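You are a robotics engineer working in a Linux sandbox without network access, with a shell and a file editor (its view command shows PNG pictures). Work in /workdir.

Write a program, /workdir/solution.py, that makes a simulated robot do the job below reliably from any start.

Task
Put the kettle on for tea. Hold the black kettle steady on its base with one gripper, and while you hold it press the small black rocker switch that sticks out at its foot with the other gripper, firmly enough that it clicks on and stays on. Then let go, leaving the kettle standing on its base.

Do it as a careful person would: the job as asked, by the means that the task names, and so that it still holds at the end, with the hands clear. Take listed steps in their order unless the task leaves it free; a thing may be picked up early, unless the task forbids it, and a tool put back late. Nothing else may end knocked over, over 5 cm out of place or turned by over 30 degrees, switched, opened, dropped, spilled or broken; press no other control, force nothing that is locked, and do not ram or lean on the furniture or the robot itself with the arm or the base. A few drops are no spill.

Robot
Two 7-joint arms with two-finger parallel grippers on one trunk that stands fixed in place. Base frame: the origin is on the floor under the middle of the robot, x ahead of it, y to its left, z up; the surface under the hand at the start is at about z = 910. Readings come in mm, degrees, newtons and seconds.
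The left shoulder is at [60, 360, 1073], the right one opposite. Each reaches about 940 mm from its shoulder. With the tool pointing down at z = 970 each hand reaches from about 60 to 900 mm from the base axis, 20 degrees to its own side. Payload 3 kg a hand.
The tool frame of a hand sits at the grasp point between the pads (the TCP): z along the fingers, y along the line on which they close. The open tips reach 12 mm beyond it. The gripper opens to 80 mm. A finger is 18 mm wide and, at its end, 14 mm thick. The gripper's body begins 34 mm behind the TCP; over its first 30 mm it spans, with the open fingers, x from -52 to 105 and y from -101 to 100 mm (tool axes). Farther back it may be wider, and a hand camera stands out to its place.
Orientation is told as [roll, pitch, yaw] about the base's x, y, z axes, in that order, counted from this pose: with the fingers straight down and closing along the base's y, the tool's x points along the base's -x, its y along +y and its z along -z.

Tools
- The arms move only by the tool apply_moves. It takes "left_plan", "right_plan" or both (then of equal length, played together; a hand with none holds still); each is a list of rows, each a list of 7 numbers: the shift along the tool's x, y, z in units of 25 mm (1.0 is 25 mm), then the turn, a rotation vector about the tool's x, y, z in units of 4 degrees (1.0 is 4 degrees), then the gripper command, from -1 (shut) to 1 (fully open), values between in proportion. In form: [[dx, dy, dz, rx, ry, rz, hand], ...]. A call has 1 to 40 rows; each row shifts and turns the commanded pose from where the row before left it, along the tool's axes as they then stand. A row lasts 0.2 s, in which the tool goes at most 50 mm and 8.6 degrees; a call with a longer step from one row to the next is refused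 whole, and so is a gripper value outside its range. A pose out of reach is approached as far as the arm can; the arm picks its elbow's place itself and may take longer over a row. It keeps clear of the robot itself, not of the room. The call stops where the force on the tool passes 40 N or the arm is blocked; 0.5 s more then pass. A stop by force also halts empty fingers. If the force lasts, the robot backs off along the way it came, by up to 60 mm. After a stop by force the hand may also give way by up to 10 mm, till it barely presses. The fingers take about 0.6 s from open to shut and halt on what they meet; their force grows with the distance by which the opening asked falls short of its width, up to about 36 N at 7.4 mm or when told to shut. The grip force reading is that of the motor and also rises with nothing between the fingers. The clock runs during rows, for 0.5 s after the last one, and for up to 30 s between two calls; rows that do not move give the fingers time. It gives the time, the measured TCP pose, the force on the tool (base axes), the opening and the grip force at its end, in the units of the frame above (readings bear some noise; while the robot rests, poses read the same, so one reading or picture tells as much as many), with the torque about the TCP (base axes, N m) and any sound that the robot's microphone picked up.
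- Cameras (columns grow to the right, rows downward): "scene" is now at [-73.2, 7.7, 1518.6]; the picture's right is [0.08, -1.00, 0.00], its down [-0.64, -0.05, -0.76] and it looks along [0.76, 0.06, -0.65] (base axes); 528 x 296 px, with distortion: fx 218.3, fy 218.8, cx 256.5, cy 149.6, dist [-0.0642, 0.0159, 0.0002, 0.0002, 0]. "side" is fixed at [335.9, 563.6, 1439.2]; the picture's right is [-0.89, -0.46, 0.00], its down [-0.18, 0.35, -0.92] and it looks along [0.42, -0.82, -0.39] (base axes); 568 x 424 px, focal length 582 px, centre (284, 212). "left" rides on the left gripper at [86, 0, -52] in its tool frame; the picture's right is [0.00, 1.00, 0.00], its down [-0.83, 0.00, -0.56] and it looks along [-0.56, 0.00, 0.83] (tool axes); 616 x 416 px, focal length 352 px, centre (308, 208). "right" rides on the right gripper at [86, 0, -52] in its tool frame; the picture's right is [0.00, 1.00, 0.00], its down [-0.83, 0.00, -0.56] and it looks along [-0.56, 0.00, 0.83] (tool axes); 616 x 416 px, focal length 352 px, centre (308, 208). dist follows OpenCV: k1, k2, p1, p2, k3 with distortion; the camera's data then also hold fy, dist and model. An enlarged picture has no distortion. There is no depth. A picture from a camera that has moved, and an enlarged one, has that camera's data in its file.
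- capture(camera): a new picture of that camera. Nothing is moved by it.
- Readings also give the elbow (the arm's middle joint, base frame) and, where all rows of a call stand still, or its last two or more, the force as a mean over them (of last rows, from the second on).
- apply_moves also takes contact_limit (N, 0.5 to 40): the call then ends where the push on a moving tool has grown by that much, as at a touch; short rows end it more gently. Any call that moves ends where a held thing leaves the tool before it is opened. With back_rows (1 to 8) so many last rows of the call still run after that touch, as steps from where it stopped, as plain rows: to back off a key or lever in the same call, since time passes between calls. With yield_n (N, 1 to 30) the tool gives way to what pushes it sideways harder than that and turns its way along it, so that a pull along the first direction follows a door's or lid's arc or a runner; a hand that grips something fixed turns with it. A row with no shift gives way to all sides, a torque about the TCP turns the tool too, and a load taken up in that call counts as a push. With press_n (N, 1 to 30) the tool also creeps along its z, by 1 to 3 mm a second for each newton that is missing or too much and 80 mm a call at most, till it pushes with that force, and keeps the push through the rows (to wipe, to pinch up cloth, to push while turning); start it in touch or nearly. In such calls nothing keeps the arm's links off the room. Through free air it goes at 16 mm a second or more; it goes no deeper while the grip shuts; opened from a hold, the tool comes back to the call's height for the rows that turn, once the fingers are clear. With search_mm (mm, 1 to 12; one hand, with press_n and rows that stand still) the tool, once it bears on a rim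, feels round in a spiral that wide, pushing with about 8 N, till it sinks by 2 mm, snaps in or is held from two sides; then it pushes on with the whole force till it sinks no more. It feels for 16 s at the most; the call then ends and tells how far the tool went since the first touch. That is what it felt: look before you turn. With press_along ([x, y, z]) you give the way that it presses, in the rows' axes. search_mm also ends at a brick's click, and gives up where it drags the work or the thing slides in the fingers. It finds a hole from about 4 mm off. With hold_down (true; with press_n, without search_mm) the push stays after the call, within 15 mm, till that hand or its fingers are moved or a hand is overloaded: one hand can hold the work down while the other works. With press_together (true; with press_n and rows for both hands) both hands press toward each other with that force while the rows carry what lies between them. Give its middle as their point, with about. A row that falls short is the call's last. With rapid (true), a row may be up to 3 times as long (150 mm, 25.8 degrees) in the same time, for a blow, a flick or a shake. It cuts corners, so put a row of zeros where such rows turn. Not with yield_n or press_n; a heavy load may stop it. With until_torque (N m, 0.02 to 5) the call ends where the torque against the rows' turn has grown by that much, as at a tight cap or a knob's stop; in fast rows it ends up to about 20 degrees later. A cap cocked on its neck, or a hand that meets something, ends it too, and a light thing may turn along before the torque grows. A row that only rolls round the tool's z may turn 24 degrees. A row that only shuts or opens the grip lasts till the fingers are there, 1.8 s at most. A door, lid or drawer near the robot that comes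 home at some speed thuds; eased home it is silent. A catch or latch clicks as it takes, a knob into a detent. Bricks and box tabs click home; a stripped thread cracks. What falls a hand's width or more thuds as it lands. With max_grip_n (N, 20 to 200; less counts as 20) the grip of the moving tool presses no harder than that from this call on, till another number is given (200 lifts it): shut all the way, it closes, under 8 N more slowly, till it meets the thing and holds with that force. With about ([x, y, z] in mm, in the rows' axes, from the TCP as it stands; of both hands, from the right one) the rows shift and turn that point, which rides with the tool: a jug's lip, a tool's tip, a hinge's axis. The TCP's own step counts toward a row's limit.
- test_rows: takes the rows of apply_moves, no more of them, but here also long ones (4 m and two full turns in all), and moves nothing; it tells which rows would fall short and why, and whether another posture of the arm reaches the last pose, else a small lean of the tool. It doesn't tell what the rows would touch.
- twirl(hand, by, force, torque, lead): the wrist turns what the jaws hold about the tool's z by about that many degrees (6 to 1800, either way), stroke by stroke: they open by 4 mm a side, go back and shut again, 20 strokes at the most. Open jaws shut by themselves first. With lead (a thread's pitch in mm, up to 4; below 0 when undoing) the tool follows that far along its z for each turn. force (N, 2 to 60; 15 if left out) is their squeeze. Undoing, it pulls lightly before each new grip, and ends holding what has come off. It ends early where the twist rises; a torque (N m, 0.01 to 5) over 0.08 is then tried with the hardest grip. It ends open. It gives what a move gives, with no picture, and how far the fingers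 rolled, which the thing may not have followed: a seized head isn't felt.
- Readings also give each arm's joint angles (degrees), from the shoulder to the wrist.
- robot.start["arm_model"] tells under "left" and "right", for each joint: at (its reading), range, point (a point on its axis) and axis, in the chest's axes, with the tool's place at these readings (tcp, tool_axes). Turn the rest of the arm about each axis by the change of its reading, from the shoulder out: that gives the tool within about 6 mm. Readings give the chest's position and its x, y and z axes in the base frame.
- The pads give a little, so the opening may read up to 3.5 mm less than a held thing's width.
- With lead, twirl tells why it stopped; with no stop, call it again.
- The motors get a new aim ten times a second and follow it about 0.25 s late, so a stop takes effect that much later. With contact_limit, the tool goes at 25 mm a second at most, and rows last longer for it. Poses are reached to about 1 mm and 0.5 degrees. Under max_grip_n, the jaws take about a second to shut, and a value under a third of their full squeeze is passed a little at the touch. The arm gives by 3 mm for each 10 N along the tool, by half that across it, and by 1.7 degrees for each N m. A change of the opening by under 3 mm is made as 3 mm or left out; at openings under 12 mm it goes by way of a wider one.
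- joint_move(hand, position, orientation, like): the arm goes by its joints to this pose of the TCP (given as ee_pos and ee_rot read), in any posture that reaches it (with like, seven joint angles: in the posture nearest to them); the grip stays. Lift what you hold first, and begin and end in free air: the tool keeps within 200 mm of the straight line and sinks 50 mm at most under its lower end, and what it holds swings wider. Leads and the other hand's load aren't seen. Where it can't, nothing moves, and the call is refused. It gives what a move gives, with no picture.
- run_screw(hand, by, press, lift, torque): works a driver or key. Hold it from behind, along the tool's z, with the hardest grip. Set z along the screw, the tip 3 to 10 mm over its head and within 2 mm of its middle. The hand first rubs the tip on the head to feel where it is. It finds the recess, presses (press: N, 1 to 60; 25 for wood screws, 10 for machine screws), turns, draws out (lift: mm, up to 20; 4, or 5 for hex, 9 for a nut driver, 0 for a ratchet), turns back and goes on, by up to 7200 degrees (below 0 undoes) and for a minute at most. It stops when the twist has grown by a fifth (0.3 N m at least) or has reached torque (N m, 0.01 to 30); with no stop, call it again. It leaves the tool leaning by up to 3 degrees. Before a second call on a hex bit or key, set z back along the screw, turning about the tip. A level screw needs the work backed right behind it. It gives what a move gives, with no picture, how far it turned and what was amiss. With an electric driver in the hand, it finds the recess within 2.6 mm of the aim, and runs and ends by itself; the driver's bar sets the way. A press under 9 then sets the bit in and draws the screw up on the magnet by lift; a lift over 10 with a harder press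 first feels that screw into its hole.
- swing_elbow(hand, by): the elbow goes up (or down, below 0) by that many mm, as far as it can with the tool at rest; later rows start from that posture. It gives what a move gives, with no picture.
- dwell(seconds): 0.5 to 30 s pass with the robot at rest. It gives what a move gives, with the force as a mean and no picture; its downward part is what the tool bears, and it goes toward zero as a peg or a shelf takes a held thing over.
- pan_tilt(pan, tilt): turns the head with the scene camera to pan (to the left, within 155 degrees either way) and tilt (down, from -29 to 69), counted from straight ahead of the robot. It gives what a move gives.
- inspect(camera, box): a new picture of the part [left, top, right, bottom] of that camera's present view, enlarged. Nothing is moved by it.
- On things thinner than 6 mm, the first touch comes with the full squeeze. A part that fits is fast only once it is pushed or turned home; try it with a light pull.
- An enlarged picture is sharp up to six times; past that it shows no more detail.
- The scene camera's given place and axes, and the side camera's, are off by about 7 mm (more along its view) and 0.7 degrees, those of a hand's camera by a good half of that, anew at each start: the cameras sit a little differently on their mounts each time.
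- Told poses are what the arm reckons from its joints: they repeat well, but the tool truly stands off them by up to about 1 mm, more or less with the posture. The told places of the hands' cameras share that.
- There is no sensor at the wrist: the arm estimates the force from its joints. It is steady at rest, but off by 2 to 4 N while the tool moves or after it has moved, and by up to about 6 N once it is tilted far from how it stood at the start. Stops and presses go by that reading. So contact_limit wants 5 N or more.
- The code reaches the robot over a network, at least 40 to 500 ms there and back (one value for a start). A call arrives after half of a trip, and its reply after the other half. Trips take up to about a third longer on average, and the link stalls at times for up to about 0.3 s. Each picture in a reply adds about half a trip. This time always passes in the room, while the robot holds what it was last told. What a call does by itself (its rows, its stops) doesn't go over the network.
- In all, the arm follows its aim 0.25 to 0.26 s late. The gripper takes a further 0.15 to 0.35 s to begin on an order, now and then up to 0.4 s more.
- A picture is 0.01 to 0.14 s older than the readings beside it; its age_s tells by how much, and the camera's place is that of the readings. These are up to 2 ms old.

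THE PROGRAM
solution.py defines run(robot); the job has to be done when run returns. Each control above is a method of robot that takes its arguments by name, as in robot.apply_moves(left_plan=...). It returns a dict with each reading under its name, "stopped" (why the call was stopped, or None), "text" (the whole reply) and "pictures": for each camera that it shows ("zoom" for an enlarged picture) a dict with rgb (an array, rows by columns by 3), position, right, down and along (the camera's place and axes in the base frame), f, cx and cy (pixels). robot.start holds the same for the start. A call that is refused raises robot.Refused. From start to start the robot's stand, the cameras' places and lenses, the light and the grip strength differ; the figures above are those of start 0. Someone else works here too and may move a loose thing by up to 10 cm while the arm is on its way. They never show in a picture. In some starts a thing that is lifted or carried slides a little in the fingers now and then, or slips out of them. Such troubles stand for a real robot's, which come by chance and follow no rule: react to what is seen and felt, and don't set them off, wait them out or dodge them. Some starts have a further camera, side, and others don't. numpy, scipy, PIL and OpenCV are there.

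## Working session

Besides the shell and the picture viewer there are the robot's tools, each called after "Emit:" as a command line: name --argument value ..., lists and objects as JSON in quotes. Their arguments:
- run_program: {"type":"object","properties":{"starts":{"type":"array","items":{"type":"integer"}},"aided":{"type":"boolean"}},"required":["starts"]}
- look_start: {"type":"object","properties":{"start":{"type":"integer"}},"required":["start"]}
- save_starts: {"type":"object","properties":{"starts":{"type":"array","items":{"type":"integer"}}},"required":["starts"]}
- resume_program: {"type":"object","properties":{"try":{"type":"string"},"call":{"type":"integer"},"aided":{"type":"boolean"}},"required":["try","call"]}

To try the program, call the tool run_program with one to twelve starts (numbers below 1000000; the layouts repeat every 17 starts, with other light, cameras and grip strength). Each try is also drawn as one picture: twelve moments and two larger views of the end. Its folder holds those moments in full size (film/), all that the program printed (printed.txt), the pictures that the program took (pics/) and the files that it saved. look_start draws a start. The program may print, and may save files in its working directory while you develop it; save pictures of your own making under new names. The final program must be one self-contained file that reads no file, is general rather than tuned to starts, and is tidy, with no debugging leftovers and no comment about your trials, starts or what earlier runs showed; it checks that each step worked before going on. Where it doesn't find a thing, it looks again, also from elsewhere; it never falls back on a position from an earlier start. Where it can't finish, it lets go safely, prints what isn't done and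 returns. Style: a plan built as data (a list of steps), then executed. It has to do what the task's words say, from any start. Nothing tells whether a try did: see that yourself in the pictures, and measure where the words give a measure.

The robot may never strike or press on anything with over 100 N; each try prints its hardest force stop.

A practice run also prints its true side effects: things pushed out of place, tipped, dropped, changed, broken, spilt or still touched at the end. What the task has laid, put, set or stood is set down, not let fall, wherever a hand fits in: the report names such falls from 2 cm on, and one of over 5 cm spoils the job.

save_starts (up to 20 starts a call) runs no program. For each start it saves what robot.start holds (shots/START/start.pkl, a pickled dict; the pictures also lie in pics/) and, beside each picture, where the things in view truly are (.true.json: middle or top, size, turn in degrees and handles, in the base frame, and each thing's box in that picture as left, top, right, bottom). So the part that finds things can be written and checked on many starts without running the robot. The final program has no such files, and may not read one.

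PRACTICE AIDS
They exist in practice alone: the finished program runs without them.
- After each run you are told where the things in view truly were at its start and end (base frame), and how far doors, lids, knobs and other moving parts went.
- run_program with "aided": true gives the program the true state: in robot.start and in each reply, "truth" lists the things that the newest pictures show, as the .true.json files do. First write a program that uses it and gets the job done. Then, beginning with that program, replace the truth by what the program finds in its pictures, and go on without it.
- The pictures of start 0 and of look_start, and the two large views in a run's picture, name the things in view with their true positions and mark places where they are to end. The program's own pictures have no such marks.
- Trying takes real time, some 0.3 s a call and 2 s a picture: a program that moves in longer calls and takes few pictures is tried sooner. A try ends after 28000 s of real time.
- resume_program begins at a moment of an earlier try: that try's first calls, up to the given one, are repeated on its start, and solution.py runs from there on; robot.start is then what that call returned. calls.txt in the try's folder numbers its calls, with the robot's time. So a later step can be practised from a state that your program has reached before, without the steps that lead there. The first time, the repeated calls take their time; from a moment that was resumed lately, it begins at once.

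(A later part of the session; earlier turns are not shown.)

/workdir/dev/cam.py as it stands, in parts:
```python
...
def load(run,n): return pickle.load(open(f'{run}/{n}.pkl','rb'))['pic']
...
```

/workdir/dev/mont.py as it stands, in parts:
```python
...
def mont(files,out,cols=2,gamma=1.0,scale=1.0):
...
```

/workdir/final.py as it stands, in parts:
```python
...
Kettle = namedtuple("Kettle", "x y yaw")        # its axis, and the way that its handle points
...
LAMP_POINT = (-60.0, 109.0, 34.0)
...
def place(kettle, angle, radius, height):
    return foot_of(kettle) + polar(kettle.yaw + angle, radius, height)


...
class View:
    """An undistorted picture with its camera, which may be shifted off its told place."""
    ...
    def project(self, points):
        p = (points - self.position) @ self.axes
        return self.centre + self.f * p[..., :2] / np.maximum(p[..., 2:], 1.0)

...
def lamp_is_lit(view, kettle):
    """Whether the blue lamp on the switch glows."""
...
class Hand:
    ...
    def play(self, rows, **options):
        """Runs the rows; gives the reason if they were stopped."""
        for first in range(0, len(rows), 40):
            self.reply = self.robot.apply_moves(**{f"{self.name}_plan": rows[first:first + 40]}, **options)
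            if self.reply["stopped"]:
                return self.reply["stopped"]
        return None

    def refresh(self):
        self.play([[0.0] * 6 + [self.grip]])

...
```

```bash
cd /workdir && cat final.py && cat dev/hook.py
```

```text
"""Puts the kettle on: the right hand holds it by its handle, the left presses its switch.

The kettle is found by laying its outline on the pictures, first of the head camera
and then, closely, of the left hand's camera. All hand poses are given relative to it.
Lengths are in mm and angles in degrees.
"""
from collections import namedtuple

import cv2
import numpy as np
from scipy.ndimage import map_coordinates
from scipy.optimize import least_squares
from scipy.spatial.transform import Rotation

Pose = namedtuple("Pose", "position axes")      # axes: the tool's x, y and z as columns
Kettle = namedtuple("Kettle", "x y yaw")        # its axis, and the way that its handle points

UP = np.array([0.0, 0.0, 1.0])
FINGERS_DOWN = np.diag([-1.0, 1.0, -1.0])
COUNTER_Z = 910.0

# The shape of the kettle on its base. Radii count from its axis, heights from the
# counter and angles from the handle, anticlockwise as seen from above.
BODY_RADIUS, BODY_TAPER = 81.6, -0.101
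HANDLE_LINE = np.array([[82.0, 194.5], [95.9, 195.3], [109.1, 190.7], [119.1, 179.6],
                        [122.7, 160.0], [123.9, 140.0], [125.0, 120.0], [126.2, 100.0],
                        [125.5, 79.9], [117.8, 67.0], [104.9, 59.7], [92.6, 56.1]])
HANDLE_RADIUS = 11.0
HANDLE_GRIP_WIDTHS = (17.0, 33.0)
GAUGE_ANGLE, GAUGE_HALF_WIDTH, GAUGE_HEIGHTS = -105.2, 5.0, (60.0, 150.0)
HOLD_POINT = (0.0, 122.0, 166.0)                # angle, radius, height
SWITCH_POINT = (-60.0, 119.0, 42.0)
LAMP_POINT = (-60.0, 109.0, 34.0)
SWITCH_TRAVEL = 11.0

# The gripper, in the tool frame.
PAD_SIDE, PAD_THICKNESS, PAD_END = 9.0, 8.7, 10.3
PRESSING_EDGE = np.array([9.0, 7.0, 12.0])
OPEN, AROUND_HANDLE, SHUT = 1.0, 0.4, -1.0

# Hand attitudes: heading (from the handle's way), dip and roll. They keep the wrists above
# the counter and leave room for both hands between the kettle and what stands beside it.
HOLD_ATTITUDES = [(128, 36, 0), (123, 36, 0), (118, 35, 0), (134, 38, 0)]
PRESS_ATTITUDE = (61, 57, 155)
# Places for the left hand to look from: angle, radius, height and dip.
FAR_LOOK = (-105.0, 265.0, 190.0, 44.0)
NEAR_LOOK = (-108.0, 175.0, 175.0, 42.0)
# The left hand's way to the switch, as (angle, distance, height) off the pressing pose.
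WAY_TO_SWITCH = [(-147, 100, 70), (-150, 42, 24), (0, 0, 10)]
# For each press: its force (N), and a shift of the aim (angle, distance).
PRESSES = [(10, 0, 0), (14, 30, 6), (18, -120, 6)]

REST = {"left": Pose(np.array([450.0, 320.0, 1200.0]), FINGERS_DOWN),
        "right": Pose(np.array([450.0, -320.0, 1200.0]), FINGERS_DOWN)}
REST_POSTURE = [5, -29, 4, 128, 2, 80, 8]
HOLD_POSTURE = [-30, 30, 55, 105, -25, 10, -190]    # elbow out, hand camera on top
HEAD_LOOKS = [(0, 28), (0, 36), (25, 30), (-25, 30)]

TOUCH_N = 10.0
GRIP_N = 30.0
ROUNDS = 4


class Setback(Exception):
    """A step did not work."""


# ---------------------------------------------------------------- geometry

def unit(v):
    return v / np.linalg.norm(v, axis=-1, keepdims=True)


def polar(angle, radius=1.0, height=0.0):
    a = np.radians(angle)
    return np.stack(np.broadcast_arrays(radius * np.cos(a), radius * np.sin(a), height), -1)


def foot_of(kettle):
    return np.array([kettle.x, kettle.y, COUNTER_Z])


def place(kettle, angle, radius, height):
    return foot_of(kettle) + polar(kettle.yaw + angle, radius, height)


def attitude(kettle, heading, dip, roll):
    """Tool axes with the fingers along heading and dipped; at roll 0 the camera is on top."""
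    turn = Rotation.from_euler("ZYZ", [kettle.yaw + heading, 90 + dip, 180 + roll], degrees=True)
    return turn.as_matrix()


def backed_off(pose, distance):
    return Pose(pose.position - distance * pose.axes[:, 2], pose.axes)


def hold_pose(kettle, hold_attitude):
    return Pose(place(kettle, *HOLD_POINT), attitude(kettle, *hold_attitude))


def look_pose(kettle, look):
    angle, radius, height, dip = look
    return Pose(place(kettle, angle, radius, height), attitude(kettle, angle + 180, dip, 180))


def press_pose(kettle, angle, distance, height):
    """The left hand this far off the pose in which its fingertips touch the switch."""
    axes = attitude(kettle, *PRESS_ATTITUDE)
    touching = place(kettle, *SWITCH_POINT) - axes @ PRESSING_EDGE
    return Pose(touching + polar(kettle.yaw + angle, distance, height), axes)


def displacement(a, b):
    """The most that the kettle's axis or its handle differs between two sightings."""
    return max(np.hypot(a.x - b.x, a.y - b.y), np.linalg.norm(place(a, *HOLD_POINT) - place(b, *HOLD_POINT)))


def pose_difference(a, b):
    """The shift (base axes) and the turn (a's axes, degrees) that lead from a to b."""
    return b.position - a.position, Rotation.from_matrix(a.axes.T @ b.axes).as_rotvec(degrees=True)


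def rows_between(a, b, grip, step):
    """Rows that lead straight from pose a to pose b, at most step mm each."""
    shift, turn = pose_difference(a, b)
    count = int(np.ceil(max(1, np.linalg.norm(shift) / step, np.linalg.norm(turn) / 7)))
    rows = []
    for i in range(count):
        axes = a.axes @ Rotation.from_rotvec(turn * i / count, degrees=True).as_matrix()
        rows.append(np.r_[axes.T @ shift / count / 25, turn / count / 4, grip].tolist())
    return rows


# ---------------------------------------------------------------- vision

class View:
    """An undistorted picture with its camera, which may be shifted off its told place."""

    def __init__(self, picture, shift=0.0):
        self.rgb = np.asarray(picture["rgb"], np.float32)
        self.brightness = cv2.GaussianBlur(self.rgb.mean(2), (0, 0), 0.8)
        self.position = np.array(picture["position"], float) + shift
        self.axes = np.column_stack([picture[key] for key in ("right", "down", "along")])
        self.f = picture["f"]
        self.centre = np.array([picture["cx"], picture["cy"]]) - 0.5

    def project(self, points):
        p = (points - self.position) @ self.axes
        return self.centre + self.f * p[..., :2] / np.maximum(p[..., 2:], 1.0)

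    def sample(self, pixels):
        """The brightness at these pixels; NaN outside the picture."""
        return map_coordinates(self.brightness, [pixels[..., 1], pixels[..., 0]], order=1, cval=np.nan)


# Edges are pairs of points and normals; each normal leads from the dark side to the light one.

def tube_edges(centres, tangents, radii, eye, taper=0.0):
    """Both outlines of a dark, round tube as seen from eye."""
    to_eye = eye - centres
    along = np.sum(to_eye * tangents, -1, keepdims=True)
    across = to_eye - along * tangents
    facing = np.clip((radii + taper * along) / np.linalg.norm(across, axis=-1, keepdims=True), -1, 1)
    side = np.sqrt(1 - facing ** 2) * np.cross(tangents, unit(across))
    normals = [facing * unit(across) + sign * side for sign in (1, -1)]
    return np.concatenate([centres + radii * n for n in normals], -2), np.concatenate(normals, -2)


def body_edges(foot, eye):
    heights = np.linspace(75, 175, 12)[:, None]
    return tube_edges(foot[..., None, :] + heights * UP, UP, BODY_RADIUS + BODY_TAPER * heights, eye, BODY_TAPER)


def handle_edges(foot, yaw, eye):
    line = polar(np.asarray(yaw)[..., None], *HANDLE_LINE.T)
    return tube_edges(foot[..., None, :] + line, unit(np.gradient(line, axis=-2)), HANDLE_RADIUS, eye)


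def gauge_edges(foot, yaw):
    angle = np.asarray(yaw)[..., None] + GAUGE_ANGLE
    heights = np.linspace(*GAUGE_HEIGHTS, 8)
    line = foot[..., None, :] + polar(angle, BODY_RADIUS + BODY_TAPER * heights, heights)
    side = polar(angle + 90, np.ones(len(heights)))
    return (np.concatenate([line - GAUGE_HALF_WIDTH * side, line + GAUGE_HALF_WIDTH * side], -2),
            np.concatenate([side, -side], -2))


def kettle_edges(foot, yaw, eye):
    parts = body_edges(foot, eye), handle_edges(foot, yaw, eye), gauge_edges(foot, yaw)
    return tuple(np.concatenate(p, -2) for p in zip(*parts))


def pad_edges(hand_pose, opening):
    """The backs and the ends of the dark finger pads."""
    y = opening / 2 + PAD_THICKNESS
    backs = [[PAD_SIDE, s * y, PAD_END - d, 0, s, 0] for s in (-1, 1) for d in np.linspace(2, 12, 6)]
    ends = [[PAD_SIDE, s * (y - d), PAD_END, 0, 0, 1] for s in (-1, 1) for d in np.linspace(1.5, 6.5, 6)]
    edges = np.array(backs + ends)
    return hand_pose.position + edges[:, :3] @ hand_pose.axes.T, edges[:, 3:] @ hand_pose.axes.T


def edge_score(view, points, normals, reach):
    """How clearly (-1 to 1) the picture turns from dark to light within reach mm of these edges."""
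    dark, light = (view.sample(view.project(points + s * reach * normals)) + 10 for s in (-1, 1))
    return np.nan_to_num(np.clip(np.log(light / dark) / 0.7, -1, 1)).mean(-1)


def snap_edges(view, points, normals, reach):
    """Seeks a dark-to-light step within reach pixels of each point, along its normal.

    Gives the pixels of the steps, the normals in the picture, and which steps are clear."""
    pixels = view.project(points)
    ways = unit(view.project(points + 0.5 * normals) - pixels + 1e-9)
    steps = np.arange(-reach - 1.5, reach + 2, 0.5)
    profile = view.sample(pixels[:, None] + steps[:, None] * ways[:, None])
    rise, steps = np.nan_to_num(profile[:, 4:] - profile[:, :-4]), steps[2:-2]
    best = np.argmax((rise * np.exp(-0.5 * (steps / reach) ** 2))[:, 1:-1], 1) + 1
    rows = np.arange(len(points))
    before, peak, after = (rise[rows, best + k] for k in (-1, 0, 1))
    between = np.clip(0.5 * (after - before) / np.maximum(2 * peak - before - after, 1e-6), -1, 1)
    clear = peak > 3 + 0.12 * np.nan_to_num(profile[rows, best + 2])
    return pixels + (steps[best] + 0.5 * between)[:, None] * ways, ways, clear


def fit_edges(view, edges_of, guess, spread, reaches):
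    """Adjusts the values that edges_of takes till its edges lie on those of the picture.

    Gives the values and the share of the edge points that the picture bears out."""
    values = guess
    for reach in reaches:
        pixels, ways, clear = snap_edges(view, *edges_of(values), reach)

        def misses(v):
            return np.sum((view.project(edges_of(v)[0]) - pixels) * ways, 1)[clear]

        def residuals(v):
            return np.r_[np.arcsinh(misses(v) / max(0.5, reach / 5)), (v - guess) / spread]

        values = least_squares(residuals, values, x_scale=spread, max_nfev=20).x
    return values, np.sum(np.abs(misses(values)) < 1.5) / len(clear)


def mount_error(view, hand_pose, opening):
    """How far a hand's camera sits off its told place (tool axes), judged by the pads, or None."""
    points, normals = pad_edges(hand_pose, opening)
    grid = np.arange(-12, 12.1, 0.8)
    errors = np.stack(np.meshgrid(grid, grid, grid), -1).reshape(-1, 3)
    scores = edge_score(view, points - (errors @ hand_pose.axes.T)[:, None], normals, 1.0)
    guess = errors[np.argmax(scores - 0.0005 * np.sum(errors ** 2, 1))]
    error, share = fit_edges(view, lambda v: (points - hand_pose.axes @ v, normals), guess, np.full(3, 5.0), (4, 3))
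    return error if share > 0.7 else None


def locate_kettle(view, xs, ys, tilt_spread):
    """Seeks the kettle on a grid over the counter and fits its outline; None if it isn't there."""
    reach = max(3.0, ys[1] - ys[0])
    feet = np.stack(np.meshgrid(xs, ys, [COUNTER_Z]), -1).reshape(-1, 3)
    feet = feet[np.argsort(-edge_score(view, *body_edges(feet, view.position), reach))[:200]]
    yaws = np.arange(-180.0, 180.0, 5.0)
    feet, yaws = np.repeat(feet, len(yaws), 0), np.tile(yaws, len(feet))
    best = np.argmax(edge_score(view, *kettle_edges(feet, yaws, view.position), reach))

    def edges_of(values):
        x, y, z, yaw, camera_pitch, camera_roll = values
        points, normals = kettle_edges(np.array([x, y, z]), yaw, view.position)
        tilt = Rotation.from_rotvec(view.axes @ [camera_pitch, 0, camera_roll], degrees=True)
        return view.position + tilt.apply(points - view.position), normals

    spread = np.array([40, 40, 2, 20, tilt_spread, tilt_spread])
    values, share = fit_edges(view, edges_of, np.r_[feet[best], yaws[best], 0, 0], spread, (8, 5, 3))
    return Kettle(*values[[0, 1, 3]]) if share > 0.6 else None


def lamp_is_lit(view, kettle):
    """Whether the blue lamp on the switch glows."""
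    lamp = place(kettle, *LAMP_POINT)
    pixels_per_mm = view.f / np.linalg.norm(lamp - view.position)
    rows, columns = np.indices(view.brightness.shape)
    u, v = view.project(lamp)
    near = np.hypot(columns - u, rows - v) < 13 * pixels_per_mm
    red, _, blue = view.rgb[near].T
    glowing = (blue > 100) & (blue > red + 40)
    return glowing.sum() > 3 * pixels_per_mm ** 2


# ---------------------------------------------------------------- motion

class Hand:
    """One arm. It remembers its way into tight places, so that it can leave by the same way."""

    def __init__(self, robot, name):
        self.robot, self.name = robot, name
        self.reply = robot.start
        self.grip = OPEN
        self.way_back = []

    def reading(self, key):
        return self.reply[f"{self.name}_{key}"]

    @property
    def pose(self):
        turn = Rotation.from_euler("xyz", self.reading("ee_rot"), degrees=True)
        return Pose(np.array(self.reading("ee_pos"), float), turn.as_matrix() @ FINGERS_DOWN)

    def is_at(self, pose, tolerance):
        shift, turn = pose_difference(self.pose, pose)
        return np.linalg.norm(shift) < tolerance and np.linalg.norm(turn) < tolerance

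    def play(self, rows, **options):
        """Runs the rows; gives the reason if they were stopped."""
        for first in range(0, len(rows), 40):
            self.reply = self.robot.apply_moves(**{f"{self.name}_plan": rows[first:first + 40]}, **options)
            if self.reply["stopped"]:
                return self.reply["stopped"]
        return None

    def refresh(self):
        self.play([[0.0] * 6 + [self.grip]])

    def set_grip(self, grip, **options):
        self.grip = grip
        self.play([[0.0] * 6 + [grip]] * 2, **options)

    def can_reach(self, pose):
        rows = rows_between(self.pose, pose, self.grip, 25)
        return "every row is in reach" in self.robot.test_rows(**{f"{self.name}_plan": rows})["text"]

    def move(self, pose, step=30, **options):
        """Goes straight to the pose, and corrects once for what the arm had given under load."""
        for _ in range(2):
            stopped = self.play(rows_between(self.pose, pose, self.grip, step), **options)
            if stopped:
                raise Setback(f"the {self.name} hand was stopped ({stopped})")
            if self.is_at(pose, 2.5):
                return
        if not self.is_at(pose, 4.0):
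            raise Setback(f"the {self.name} hand fell short of its aim")

    def swing(self, pose, posture):
        """Goes to a pose in free air by the joints, to end near the given posture."""
        orientation = Rotation.from_matrix(pose.axes @ FINGERS_DOWN).as_euler("xyz", degrees=True)
        self.reply = self.robot.joint_move(hand=self.name, position=pose.position.tolist(),
                                           orientation=orientation.tolist(), like=posture)
        if not self.is_at(pose, 6.0):
            raise Setback(f"the {self.name} arm did not get to its posture")

    def advance(self, pose, careful=False):
        """Moves and notes the way back; a careful move is slow and ends at a touch."""
        self.way_back.append(self.pose)
        if careful:
            self.move(pose, step=5, contact_limit=TOUCH_N)
        else:
            self.move(pose)

    def retreat(self, legs=None):
        """Goes back the way it came, by so many legs or by all."""
        for _ in range(len(self.way_back) if legs is None else legs):
            self.move(self.way_back[-1], step=12)
            self.way_back.pop()


# ---------------------------------------------------------------- the job

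class Job:
    """The steps of the plan, and what they have found out. A step that fails raises Setback."""

    def __init__(self, robot):
        self.robot = robot
        self.left, self.right = Hand(robot, "left"), Hand(robot, "right")
        self.camera_error = np.zeros(3)
        self.kettle = None
        self.hold_attitude = None
        self.right_is_swung_out = False

    def left_picture(self):
        self.left.reply = self.robot.capture(camera="left")
        return self.left.reply["pictures"]["left"]

    def left_view(self):
        picture = self.left_picture()
        return View(picture, self.left.pose.axes @ self.camera_error)

    def sight_kettle(self):
        """Finds the kettle anew with the left camera; gives how far it is off the last sighting."""
        span = np.arange(-132.0, 133.0, 3.0)
        for _ in range(2):
            found = locate_kettle(self.left_view(), self.kettle.x + span, self.kettle.y + span, 0.4)
            if found:
                moved, self.kettle = displacement(found, self.kettle), found
                return moved
        raise Setback("the left camera does not see the kettle")

    def look_from(self, look):
        """Brings the left camera to this place before the kettle, following it if it is elsewhere."""
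        for _ in range(4):
            self.left.move(look_pose(self.kettle, look))
            if self.sight_kettle() < 15:
                return
        raise Setback("the sightings of the kettle disagree")

    def check_hold(self):
        self.right.reply = self.robot.dwell(seconds=0.5)
        narrowest, widest = HANDLE_GRIP_WIDTHS
        if not (narrowest < self.right.reading("grip_width") < widest and self.right.reading("grasp_force") > 8):
            raise Setback("the right hand does not hold the handle")

    def rest_hands(self):
        for hand in (self.left, self.right):
            hand.grip = OPEN
        self.left.move(REST["left"])
        if self.right_is_swung_out:
            self.right.swing(REST["right"], REST_POSTURE)
            self.right_is_swung_out = False
        else:
            self.right.move(REST["right"])

    def find_kettle(self):
        scene = self.robot.start["pictures"]["scene"]
        half = scene["f"] * np.array([0.42, 0.24])
        middle = np.array([scene["cx"], scene["cy"]])
        box = [int(v) for v in np.r_[middle - half, middle + half]]
        for pan, tilt in HEAD_LOOKS:
            self.robot.pan_tilt(pan=pan, tilt=tilt)
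            view = View(self.robot.inspect(camera="scene", box=box)["pictures"]["zoom"])
            self.kettle = locate_kettle(view, np.arange(500.0, 1150.0, 10.0), np.arange(-600.0, 600.0, 5.0), 0.7)
            if self.kettle:
                return
        raise Setback("the head camera does not see the kettle")

    def measure_kettle(self):
        angle, radius, height, dip = FAR_LOOK
        for extra_dip in (0, 6, -6):
            self.left.move(look_pose(self.kettle, (angle, radius, height, dip + extra_dip)))
            error = mount_error(View(self.left_picture()), self.left.pose, self.left.reading("grip_width"))
            if error is not None:
                self.camera_error = error
                break
        self.look_from(FAR_LOOK)
        self.look_from(NEAR_LOOK)

    def reach_for_handle(self):
        self.right_is_swung_out = True
        self.right.swing(backed_off(hold_pose(self.kettle, HOLD_ATTITUDES[0]), 230), HOLD_POSTURE)
        self.right.grip = AROUND_HANDLE
        if self.sight_kettle() > 15:
            raise Setback("the kettle was moved")
        reachable = (a for a in HOLD_ATTITUDES if self.right.can_reach(hold_pose(self.kettle, a)))
        self.hold_attitude = next(reachable, None)
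        if self.hold_attitude is None:
            raise Setback("the handle is out of the right hand's reach")
        self.right.advance(backed_off(hold_pose(self.kettle, self.hold_attitude), 70))
        if self.sight_kettle() > 6:
            raise Setback("the kettle was moved")

    def grip_handle(self):
        before = self.kettle
        self.left.move(look_pose(self.kettle, FAR_LOOK))
        self.sight_kettle()
        far_sighting = self.kettle
        if displacement(before, far_sighting) > 8:
            raise Setback("the kettle was moved")
        self.right.advance(hold_pose(before, self.hold_attitude), careful=True)
        self.right.set_grip(SHUT, max_grip_n=GRIP_N)
        self.check_hold()
        if self.sight_kettle() > 10:
            raise Setback("the kettle shifted as it was gripped")
        self.kettle = Kettle(*(np.array(before) + self.kettle - far_sighting))

    def reach_for_switch(self):
        self.left.grip = SHUT
        for leg, offset in enumerate(WAY_TO_SWITCH[:-1]):
            self.left.advance(press_pose(self.kettle, *offset), careful=leg > 0)

    def press_switch(self):
        hover = WAY_TO_SWITCH[-1][2]
        for force, angle, distance in PRESSES:
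            self.left.advance(press_pose(self.kettle, angle, distance, hover), careful=True)
            self.check_hold()
            above = self.left.pose
            self.left.way_back.append(above)
            below = Pose(above.position - (hover + SWITCH_TRAVEL + 0.5 * force) * UP, above.axes)
            self.left.play(rows_between(above, below, SHUT, 1.5), contact_limit=force)
            print("Pressed the switch; heard:", self.left.reply.get("heard", "nothing"))
            self.left.retreat(legs=2)
            self.check_hold()
            if lamp_is_lit(self.left_view(), self.kettle):
                return
        raise Setback("the switch does not stay on")

    def let_go(self):
        self.left.retreat()
        if self.right.grip == SHUT:
            self.right.set_grip(AROUND_HANDLE)
        if self.right.way_back and self.right.reading("grip_width") < HANDLE_GRIP_WIDTHS[1]:
            raise Setback("the right hand did not open")
        self.right.retreat()

    def check_result(self):
        if self.sight_kettle() > 12:
            raise Setback("the kettle does not stand where it stood")
        if not lamp_is_lit(self.left_view(), self.kettle):
            raise Setback("the switch is not on")

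    def back_out(self):
        """Takes both hands away after a setback, as far as they will go."""
        for action in (self.left.retreat, self.let_go):
            try:
                action()
            except (Setback, self.robot.Refused) as trouble:
                print(f"While backing out: {trouble}.")
                self.left.way_back.clear()


PLAN = [
    ("draw the hands back", Job.rest_hands),
    ("find the kettle", Job.find_kettle),
    ("measure the kettle from near", Job.measure_kettle),
    ("reach for the handle", Job.reach_for_handle),
    ("hold the kettle by its handle", Job.grip_handle),
    ("reach for the switch", Job.reach_for_switch),
    ("press the switch on", Job.press_switch),
    ("let go", Job.let_go),
    ("check that the kettle stands and is on", Job.check_result),
]


def execute(job, plan):
    """Runs the steps in order; gives the names of those that are not done."""
    for number, (name, step) in enumerate(plan):
        try:
            step(job)
        except (Setback, job.robot.Refused) as trouble:
            print(f"Could not {name}: {trouble}.")
            job.back_out()
            return [name for name, _ in plan[number:]]
    return []


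def run(robot):
    job = Job(robot)
    for _ in range(ROUNDS):
        not_done = execute(job, PLAN)
        if not not_done:
            print("The kettle is on and stands on its base.")
            return
    print("Not done:", "; ".join(not_done) + ".")


# ---- development wrapper
import pickle
_run = run
class _Spy:
    def __init__(s, robot): s._r = robot; s.start = robot.start; s.Refused = robot.Refused; s.log = []
    def __getattr__(s, name):
        f = getattr(s._r, name)
        def call(**k):
            rep = f(**k); s.log.append((name, k, {a: b for a, b in rep.items() if a not in ('scene', 'left', 'right', 'side', 'zoom')})); return rep
        return call
_locate = locate_kettle
def run(robot):
    global locate_kettle
    spy = _Spy(robot); found = []
    def loc(*a):
        k = _locate(*a); found.append((len(spy.log), None if k is None else tuple(k))); return k
    locate_kettle = loc
    try: _run(spy)
    finally: pickle.dump((spy.log, found), open('log.pkl', 'wb'))
```

```bash
cd /workdir && ls runs runs/007_start1 dev && cat dev/cam.py dev/mont.py dev/world.py && sed -n 1,80p dev/arm.py
```

```text
dev:
arm.py
base.py
calib.py
cam.py
hook.py
mont.py
percept.py
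search1.py
search2.py
search3.py
search4.py
search5.py
search6.py
search7.py
show.py
test1.py
world.py

runs:
002_start0
003_start0
004_start1
005_start1
006_start0
006_start2
006_start3
006_start4
006_start5
006_start8
007_start1

runs/007_start1:
calls.txt
film
film.png
l0.pkl
l1.pkl
l2.pkl
l3.pkl
l4.pkl
l6.pkl
l7.pkl
l8.pkl
log.pkl
p-2.pkl
p0.pkl
p10.pkl
p12.pkl
p2.pkl
p4.pkl
p6.pkl
p8.pkl
pics
printed.txt
r1.pkl
r2.pkl
s0.pkl
solution.py
import numpy as np,cv2,pickle
def proj(c,P):
    P=np.asarray(P,float)-c['position']; z=P@c['along']; x=P@c['right']/z; y=P@c['down']/z
    if c.get('dist') is not None:
        k1,k2,p1,p2,k3=c['dist']; r=x*x+y*y; s=1+k1*r+k2*r*r+k3*r**3
        x,y=x*s+2*p1*x*y+p2*(r+2*x*x),y*s+p1*(r+2*y*y)+2*p2*x*y
    return np.stack([c['cx']+c['f']*x,c['cy']+c.get('fy',c['f'])*y],-1)
def ray(c,u,v): return c['along']+c['right']*(u-c['cx'])/c['f']+c['down']*(v-c['cy'])/c['f']
def load(run,n): return pickle.load(open(f'{run}/{n}.pkl','rb'))['pic']
def rect(c,O,ex,ey,xr,yr,s=2,grid=20,gamma=.6):
    X,Y=np.meshgrid(np.arange(xr[0],xr[1],1/s),np.arange(yr[1],yr[0],-1/s))
    uv=proj(c,np.array(O)+X[...,None]*np.array(ex)+Y[...,None]*np.array(ey)).astype('float32')-.5
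    im=cv2.remap(c['rgb'],uv[...,0],uv[...,1],cv2.INTER_CUBIC); im=(255*(im/255.)**gamma).astype('uint8')
    o=im.copy()
    for x in range(int(np.ceil(xr[0]/grid))*grid,xr[1],grid):
        cv2.line(o,(int((x-xr[0])*s),0),(int((x-xr[0])*s),9999),(0,255,0),1)
        if x%(2*grid)==0: cv2.putText(im,str(x),(int((x-xr[0])*s)+1,10),0,.33,(255,0,0))
    for y in range(int(np.ceil(yr[0]/grid))*grid,yr[1],grid):
        cv2.line(o,(0,int((yr[1]-y)*s)),(9999,int((yr[1]-y)*s)),(0,255,0),1)
        cv2.putText(im,str(y),(1,int((yr[1]-y)*s)-1),0,.33,(255,0,0))
    return cv2.addWeighted(im,.8,o,.2,0)
import sys
from PIL import Image,ImageDraw
import numpy as np
def mont(files,out,cols=2,gamma=1.0,scale=1.0):
    ims=[Image.open(f).convert('RGB') if isinstance(f,str) else Image.fromarray(f) for f in files]
    ims=[i.resize((int(i.width*scale),int(i.height*scale)),Image.LANCZOS) for i in ims]
    w=max(i.width for i in ims);h=max(i.height for i in ims)
    M=Image.new('RGB',(w*cols,h*((len(ims)+cols-1)//cols)))
    for k,i in enumerate(ims):
        if gamma!=1: i=Image.fromarray((255*(np.asarray(i)/255.)**gamma).astype('uint8'))
        ImageDraw.Draw(i).text((3,3),str(k),fill=(255,255,0))
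        M.paste(i,((k%cols)*w,(k//cols)*h))
    M.save(out)
if __name__=='__main__':
    mont(sys.argv[5:],sys.argv[1],int(sys.argv[2]),float(sys.argv[3]),float(sys.argv[4]))
import numpy as np
from arm import *
LAY={'A':np.array([0,0,0.]),'B':np.array([0,50,0.]),'C':np.array([50,100,0.])}
AX=np.array([875,8.3,0.])
def box(P,lo,hi):
    d=np.maximum(np.array(lo)-P,P-np.array(hi)); return np.linalg.norm(np.maximum(d,0),axis=1)+np.minimum(d.max(1),0)
def cyl(P,c,r,z0,z1):
    d=np.c_[np.hypot(P[:,0]-c[0],P[:,1]-c[1])-r,np.maximum(z0-P[:,2],P[:,2]-z1)]
    return np.linalg.norm(np.maximum(d,0),axis=1)+np.minimum(d.max(1),0)
HANDLE=np.vstack([seg([0,-60,1106],[0,-105,1106],12),seg([0,-105,1106],[0,-122,1088],12),seg([0,-124,1088],[0,-129,990],12),seg([0,-128,985],[0,-75,958],12)])
def env(S,off,handle=True,dk=(0,0,0)):
    P=S[:,:3]-off; r=S[:,3]; K=P-dk
    o={'top':P[:,2]-910,'wall':1005-P[:,0],'rack':box(P,[650,-580,900],[970,-160,1035]),'plate':cyl(P,[710,120],100,900,930),
       'mug':np.minimum(cyl(P,[550,177],40,900,1005),cyl(P,[578,130],20,900,995)),'cutl':box(P,[505,-100,900],[702,5,932]),'cab':box(P,[670,-480,1430],[1100,350,2000]),
       'kettle':np.minimum(cyl(K,AX,78-17*(np.clip(K[:,2],935,1120)-935)/185,900,1135),cyl(K,AX,90,900,933))}
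    if handle: o['handle']=(np.linalg.norm((K-AX)[:,None]-HANDLE[None,:,:3],axis=2)-12).min(1)
    return {k:(v-r).min() for k,v in o.items()}
def gap(A,B): return (np.linalg.norm(A[:,None,:3]-B[None,:,:3],axis=2)-A[:,None,3]-B[None,:,3]).min()
def lim(h,q):
    rg=np.array(AM[h]['range']); return np.minimum(q-rg[:,0],rg[:,1]-q)
SW=np.array([np.cos(np.radians(210)),np.sin(np.radians(210)),0])*117+[0,0,952]
def press_tcp(R,pt):
    C=np.array([[sx*9,sy*13,12] for sx in(-1,1) for sy in(-1,1)])@R.T
    wgt=np.exp(-(C[:,2]-C[:,2].min())/1.5); c=wgt@C/wgt.sum(); c[2]=C[:,2].min()
    return pt-c
import numpy as np,pickle
from scipy.spatial.transform import Rotation as Rot
from scipy.optimize import least_squares
from base import frame,rot_of,rpy_of
AM=pickle.load(open('/workdir/shots/0/start.pkl','rb'))['arm_model']
CH=np.array([0,0,1073.])
def rod(a,t):
    K=np.array([[0,-a[2],a[1]],[a[2],0,-a[0]],[-a[1],a[0],0]]); return np.eye(3)+np.sin(t)*K+(1-np.cos(t))*K@K
def fk(h,q):
    m=AM[h]; R=np.eye(3); t=np.zeros(3); P=[];A=[]
    for i in range(7):
        p=R@m['point'][i]+t; a=R@m['axis'][i]; a/=np.linalg.norm(a); P.append(p+CH);A.append(a)
        Q=rod(a,np.radians(q[i]-m['at'][i])); R=Q@R; t=Q@(t-p)+p
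    return R@m['tcp']+t+CH, R@np.array(m['tool_axes']).T, np.array(P),np.array(A)
def seg(a,b,r,n=None,r2=None):
    a=np.array(a,float);b=np.array(b,float); n=n or max(2,int(np.linalg.norm(b-a)/(r*.6))+1)
    return np.c_[np.linspace(a,b,n),np.linspace(r,r2 or r,n)]
import functools
@functools.lru_cache(None)
def hand_spheres(w,h):
    S=[]
    for z,r,x in((-44,10,10),(-58,14,9),(-78,20,8)):
        for sx in(-1,1): S.append(seg([sx*x,-101+r,z],[sx*x,101-r,z],r,n=int(200/r)))
    S.append(seg([0,-45,-95],[0,45,-95],30))
    S.append(np.array([[91,0,-60,21.]])); S.append(seg([86,0,-52],[28,0,-100],7))
    S+=[seg([-46,y,-43],[-46,y,-76],7) for y in(-10,0,10)]
    sg=-1 if h=='left' else 1
    S.append(seg([0,sg*95,-70],[0,sg*92,-118],9)); S.append(seg([0,sg*92,-118],[0,sg*45,-128],9))
    S.append(seg([0,-sg*40,-132],[0,-sg*68,-132],28))
    for sy in(-1,1): S.append(seg([0,sy*(w/2+13),-14],[0,sy*(w/2+16),-34],13,n=3))
    return np.vstack(S)
def tips(w):
    return np.vstack([seg([sx*3,sy*(w/2+7),5],[sx*3,sy*(w/2+7),-6],7,n=3) for sx in(-1,1) for sy in(-1,1)])
def spheres(h,q,w):
    p,R,P,A=fk(h,q); z=R[:,2]
    H=hand_spheres(w,h); H=np.c_[H[:,:3]@R.T+p,H[:,3]]
    W=P[5]; inn=A[5]*(1 if h=='right' else -1); f=A[4]*(1 if h=='right' else -1)
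    S=[seg(p-135*z,p-245*z,47),seg(W,p-207*z,48),seg(W-5*inn,W+82*inn,50),
       seg(W+92*inn,W+80*inn-170*f,38,r2=32),seg(W-185*f+25*inn,W-384*f,58,r2=62),
       seg(P[3]-55*A[3],P[3]+55*A[3],62),seg(P[2],P[1],64)]
    return H,np.vstack(S)
def ik(h,p,R,q0,fix=None):
    rg=np.array(AM[h]['range']); rg=rg+[1,-1]
    def res(q):
        a,B,P,A=fk(h,q); r=[*(a-p),*(200*Rot.from_matrix(R.T@B).as_rotvec()),*(0.002*(q-q0))]
        if fix: r.append(q[fix[0]]-fix[1])
        return r
    s=least_squares(res,np.clip(q0,rg[:,0]+.1,rg[:,1]-.1),bounds=(rg[:,0],rg[:,1]))
    return s.x,np.linalg.norm(s.fun[:6])
def draw(c,Ss,scale=1):
    import cv2; from cam import proj
    im=cv2.resize(c['rgb'],None,fx=scale,fy=scale,interpolation=cv2.INTER_CUBIC); m=np.zeros(im.shape[:2],'uint8')
    for S in Ss:
        m[:]=0
        for s in S:
            d=(s[:3]-c['position'])@c['along']
            if d>100: cv2.circle(m,tuple(int(v*scale) for v in proj(c,s[:3])),int(scale*s[3]*c['f']/d),255,-1)
        cv2.drawContours(im,cv2.findContours(m,cv2.RETR_LIST,cv2.CHAIN_APPROX_NONE)[0],-1,(255,0,0),1)
    return im
```

```bash
cd /workdir && cat > /tmp/l.py <<'E'
import sys; sys.path[:0]=['/workdir','/workdir/dev']
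from final import *
from cam import load
from mont import mont
import pickle
K=Kettle(925,108,-90)
ims=[]
for n in ['l2','l3','l4','l6','l7','l8']:
    c=load('runs/007_start1',n); v=View(c)
    u,w=v.project(place(K,*LAMP_POINT)); ppm=v.f/np.linalg.norm(place(K,*LAMP_POINT)-v.position)
    r=int(30*ppm)
    crop=cv2.getRectSubPix(c['rgb'],(2*r,2*r),(float(u),float(w)))
    ims.append(cv2.resize(crop,(300,300),interpolation=cv2.INTER_NEAREST))
    d=crop[...,2].astype(int)-crop[...,0]
    i=np.unravel_index(d.argmax(),d.shape)
    print(n,ppm,d.max(),crop[i],(np.array(i)-r)/ppm,(d>25).sum()/ppm**2,(d>40).sum()/ppm**2)
mont(ims,'view/a.png',3)
E
python3 /tmp/l.py
```

```text
l2 1.062082068344328 5 [27 28 32] [24.48021747 27.30485794] 0.0 0.0
l3 2.4840362374602645 5 [19 20 24] [13.28483035  9.25912418] 0.0 0.0
l4 3.230481715721873 9 [156 159 165] [ 25.69276266 -18.26353008] 0.0 0.0
l6 3.2654826101349195 104 [ 81 146 185] [0.30623345 3.98103483] 85.33882160936957 49.702830168094366
l7 2.4756048105604176 76 [ 39  74 115] [-3.63547524  6.86700879] 88.1112016116598 52.2140453995021
l8 1.0628956198194217 35 [43 59 78] [-8.4674354   7.52660925] 97.36692409590152 0.0
```

View /workdir/view/a.png

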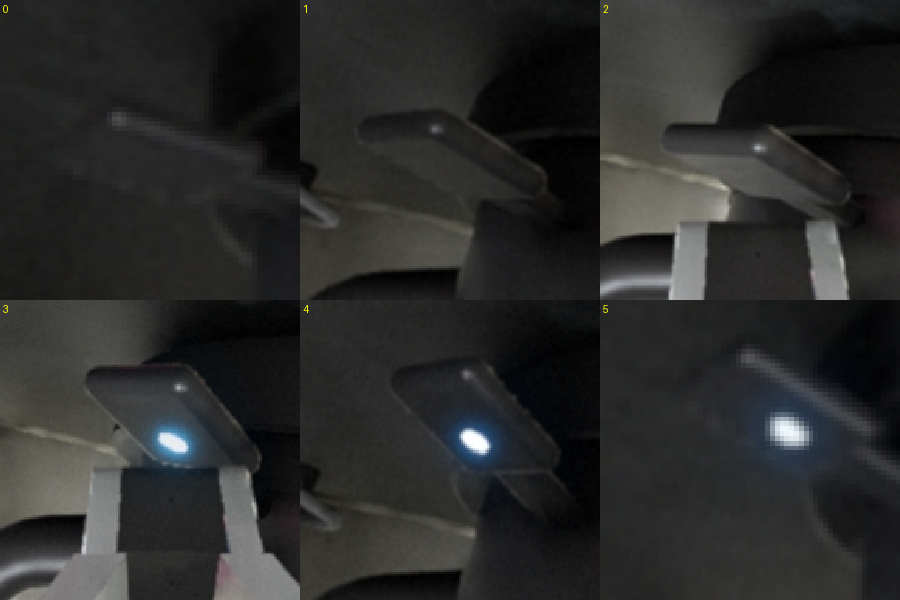

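```bash
cd /workdir && python3 - <<'E'
s=open('final.py').read()
s=s.replace('''    """Whether the blue lamp on the switch glows."""''','''    """Whether the lamp on the switch casts its blue glow."""''')
s=s.replace('''    glowing = (blue > 100) & (blue > red + 40)
    return glowing.sum() > 3 * pixels_per_mm ** 2''','''    return np.sum(blue > 1.25 * red + 13) > 15 * pixels_per_mm ** 2''')
s=s.replace('''    def refresh(self):
        self.play([[0.0] * 6 + [self.grip]])

''','')
open('final.py','w').write(s)
E
cat > /tmp/l.py <<'E'
import sys; sys.path[:0]=['/workdir','/workdir/dev']
from final import *
from cam import load
K=Kettle(925,108,-90)
for n in ['l2','l3','l4','l6','l7','l8']:
    c=load('runs/007_start1',n); v=View(c)
    lamp=place(K,*LAMP_POINT); ppm=v.f/np.linalg.norm(lamp-v.position)
    rows,cols=np.indices(v.brightness.shape); u,w=v.project(lamp)
    red,_,blue=v.rgb[np.hypot(cols-u,rows-w)<13*ppm].T
    print(n,lamp_is_lit(v,K),np.sum(blue>1.25*red+13)/ppm**2)
E
python3 /tmp/l.py; cat final.py dev/hook.py > solution.py
```

```text
l2 False 0.0
l3 False 0.0
l4 False 0.0
l6 True 83.08812741307851
l7 True 93.33260615161
l8 True 80.54900084297309
```

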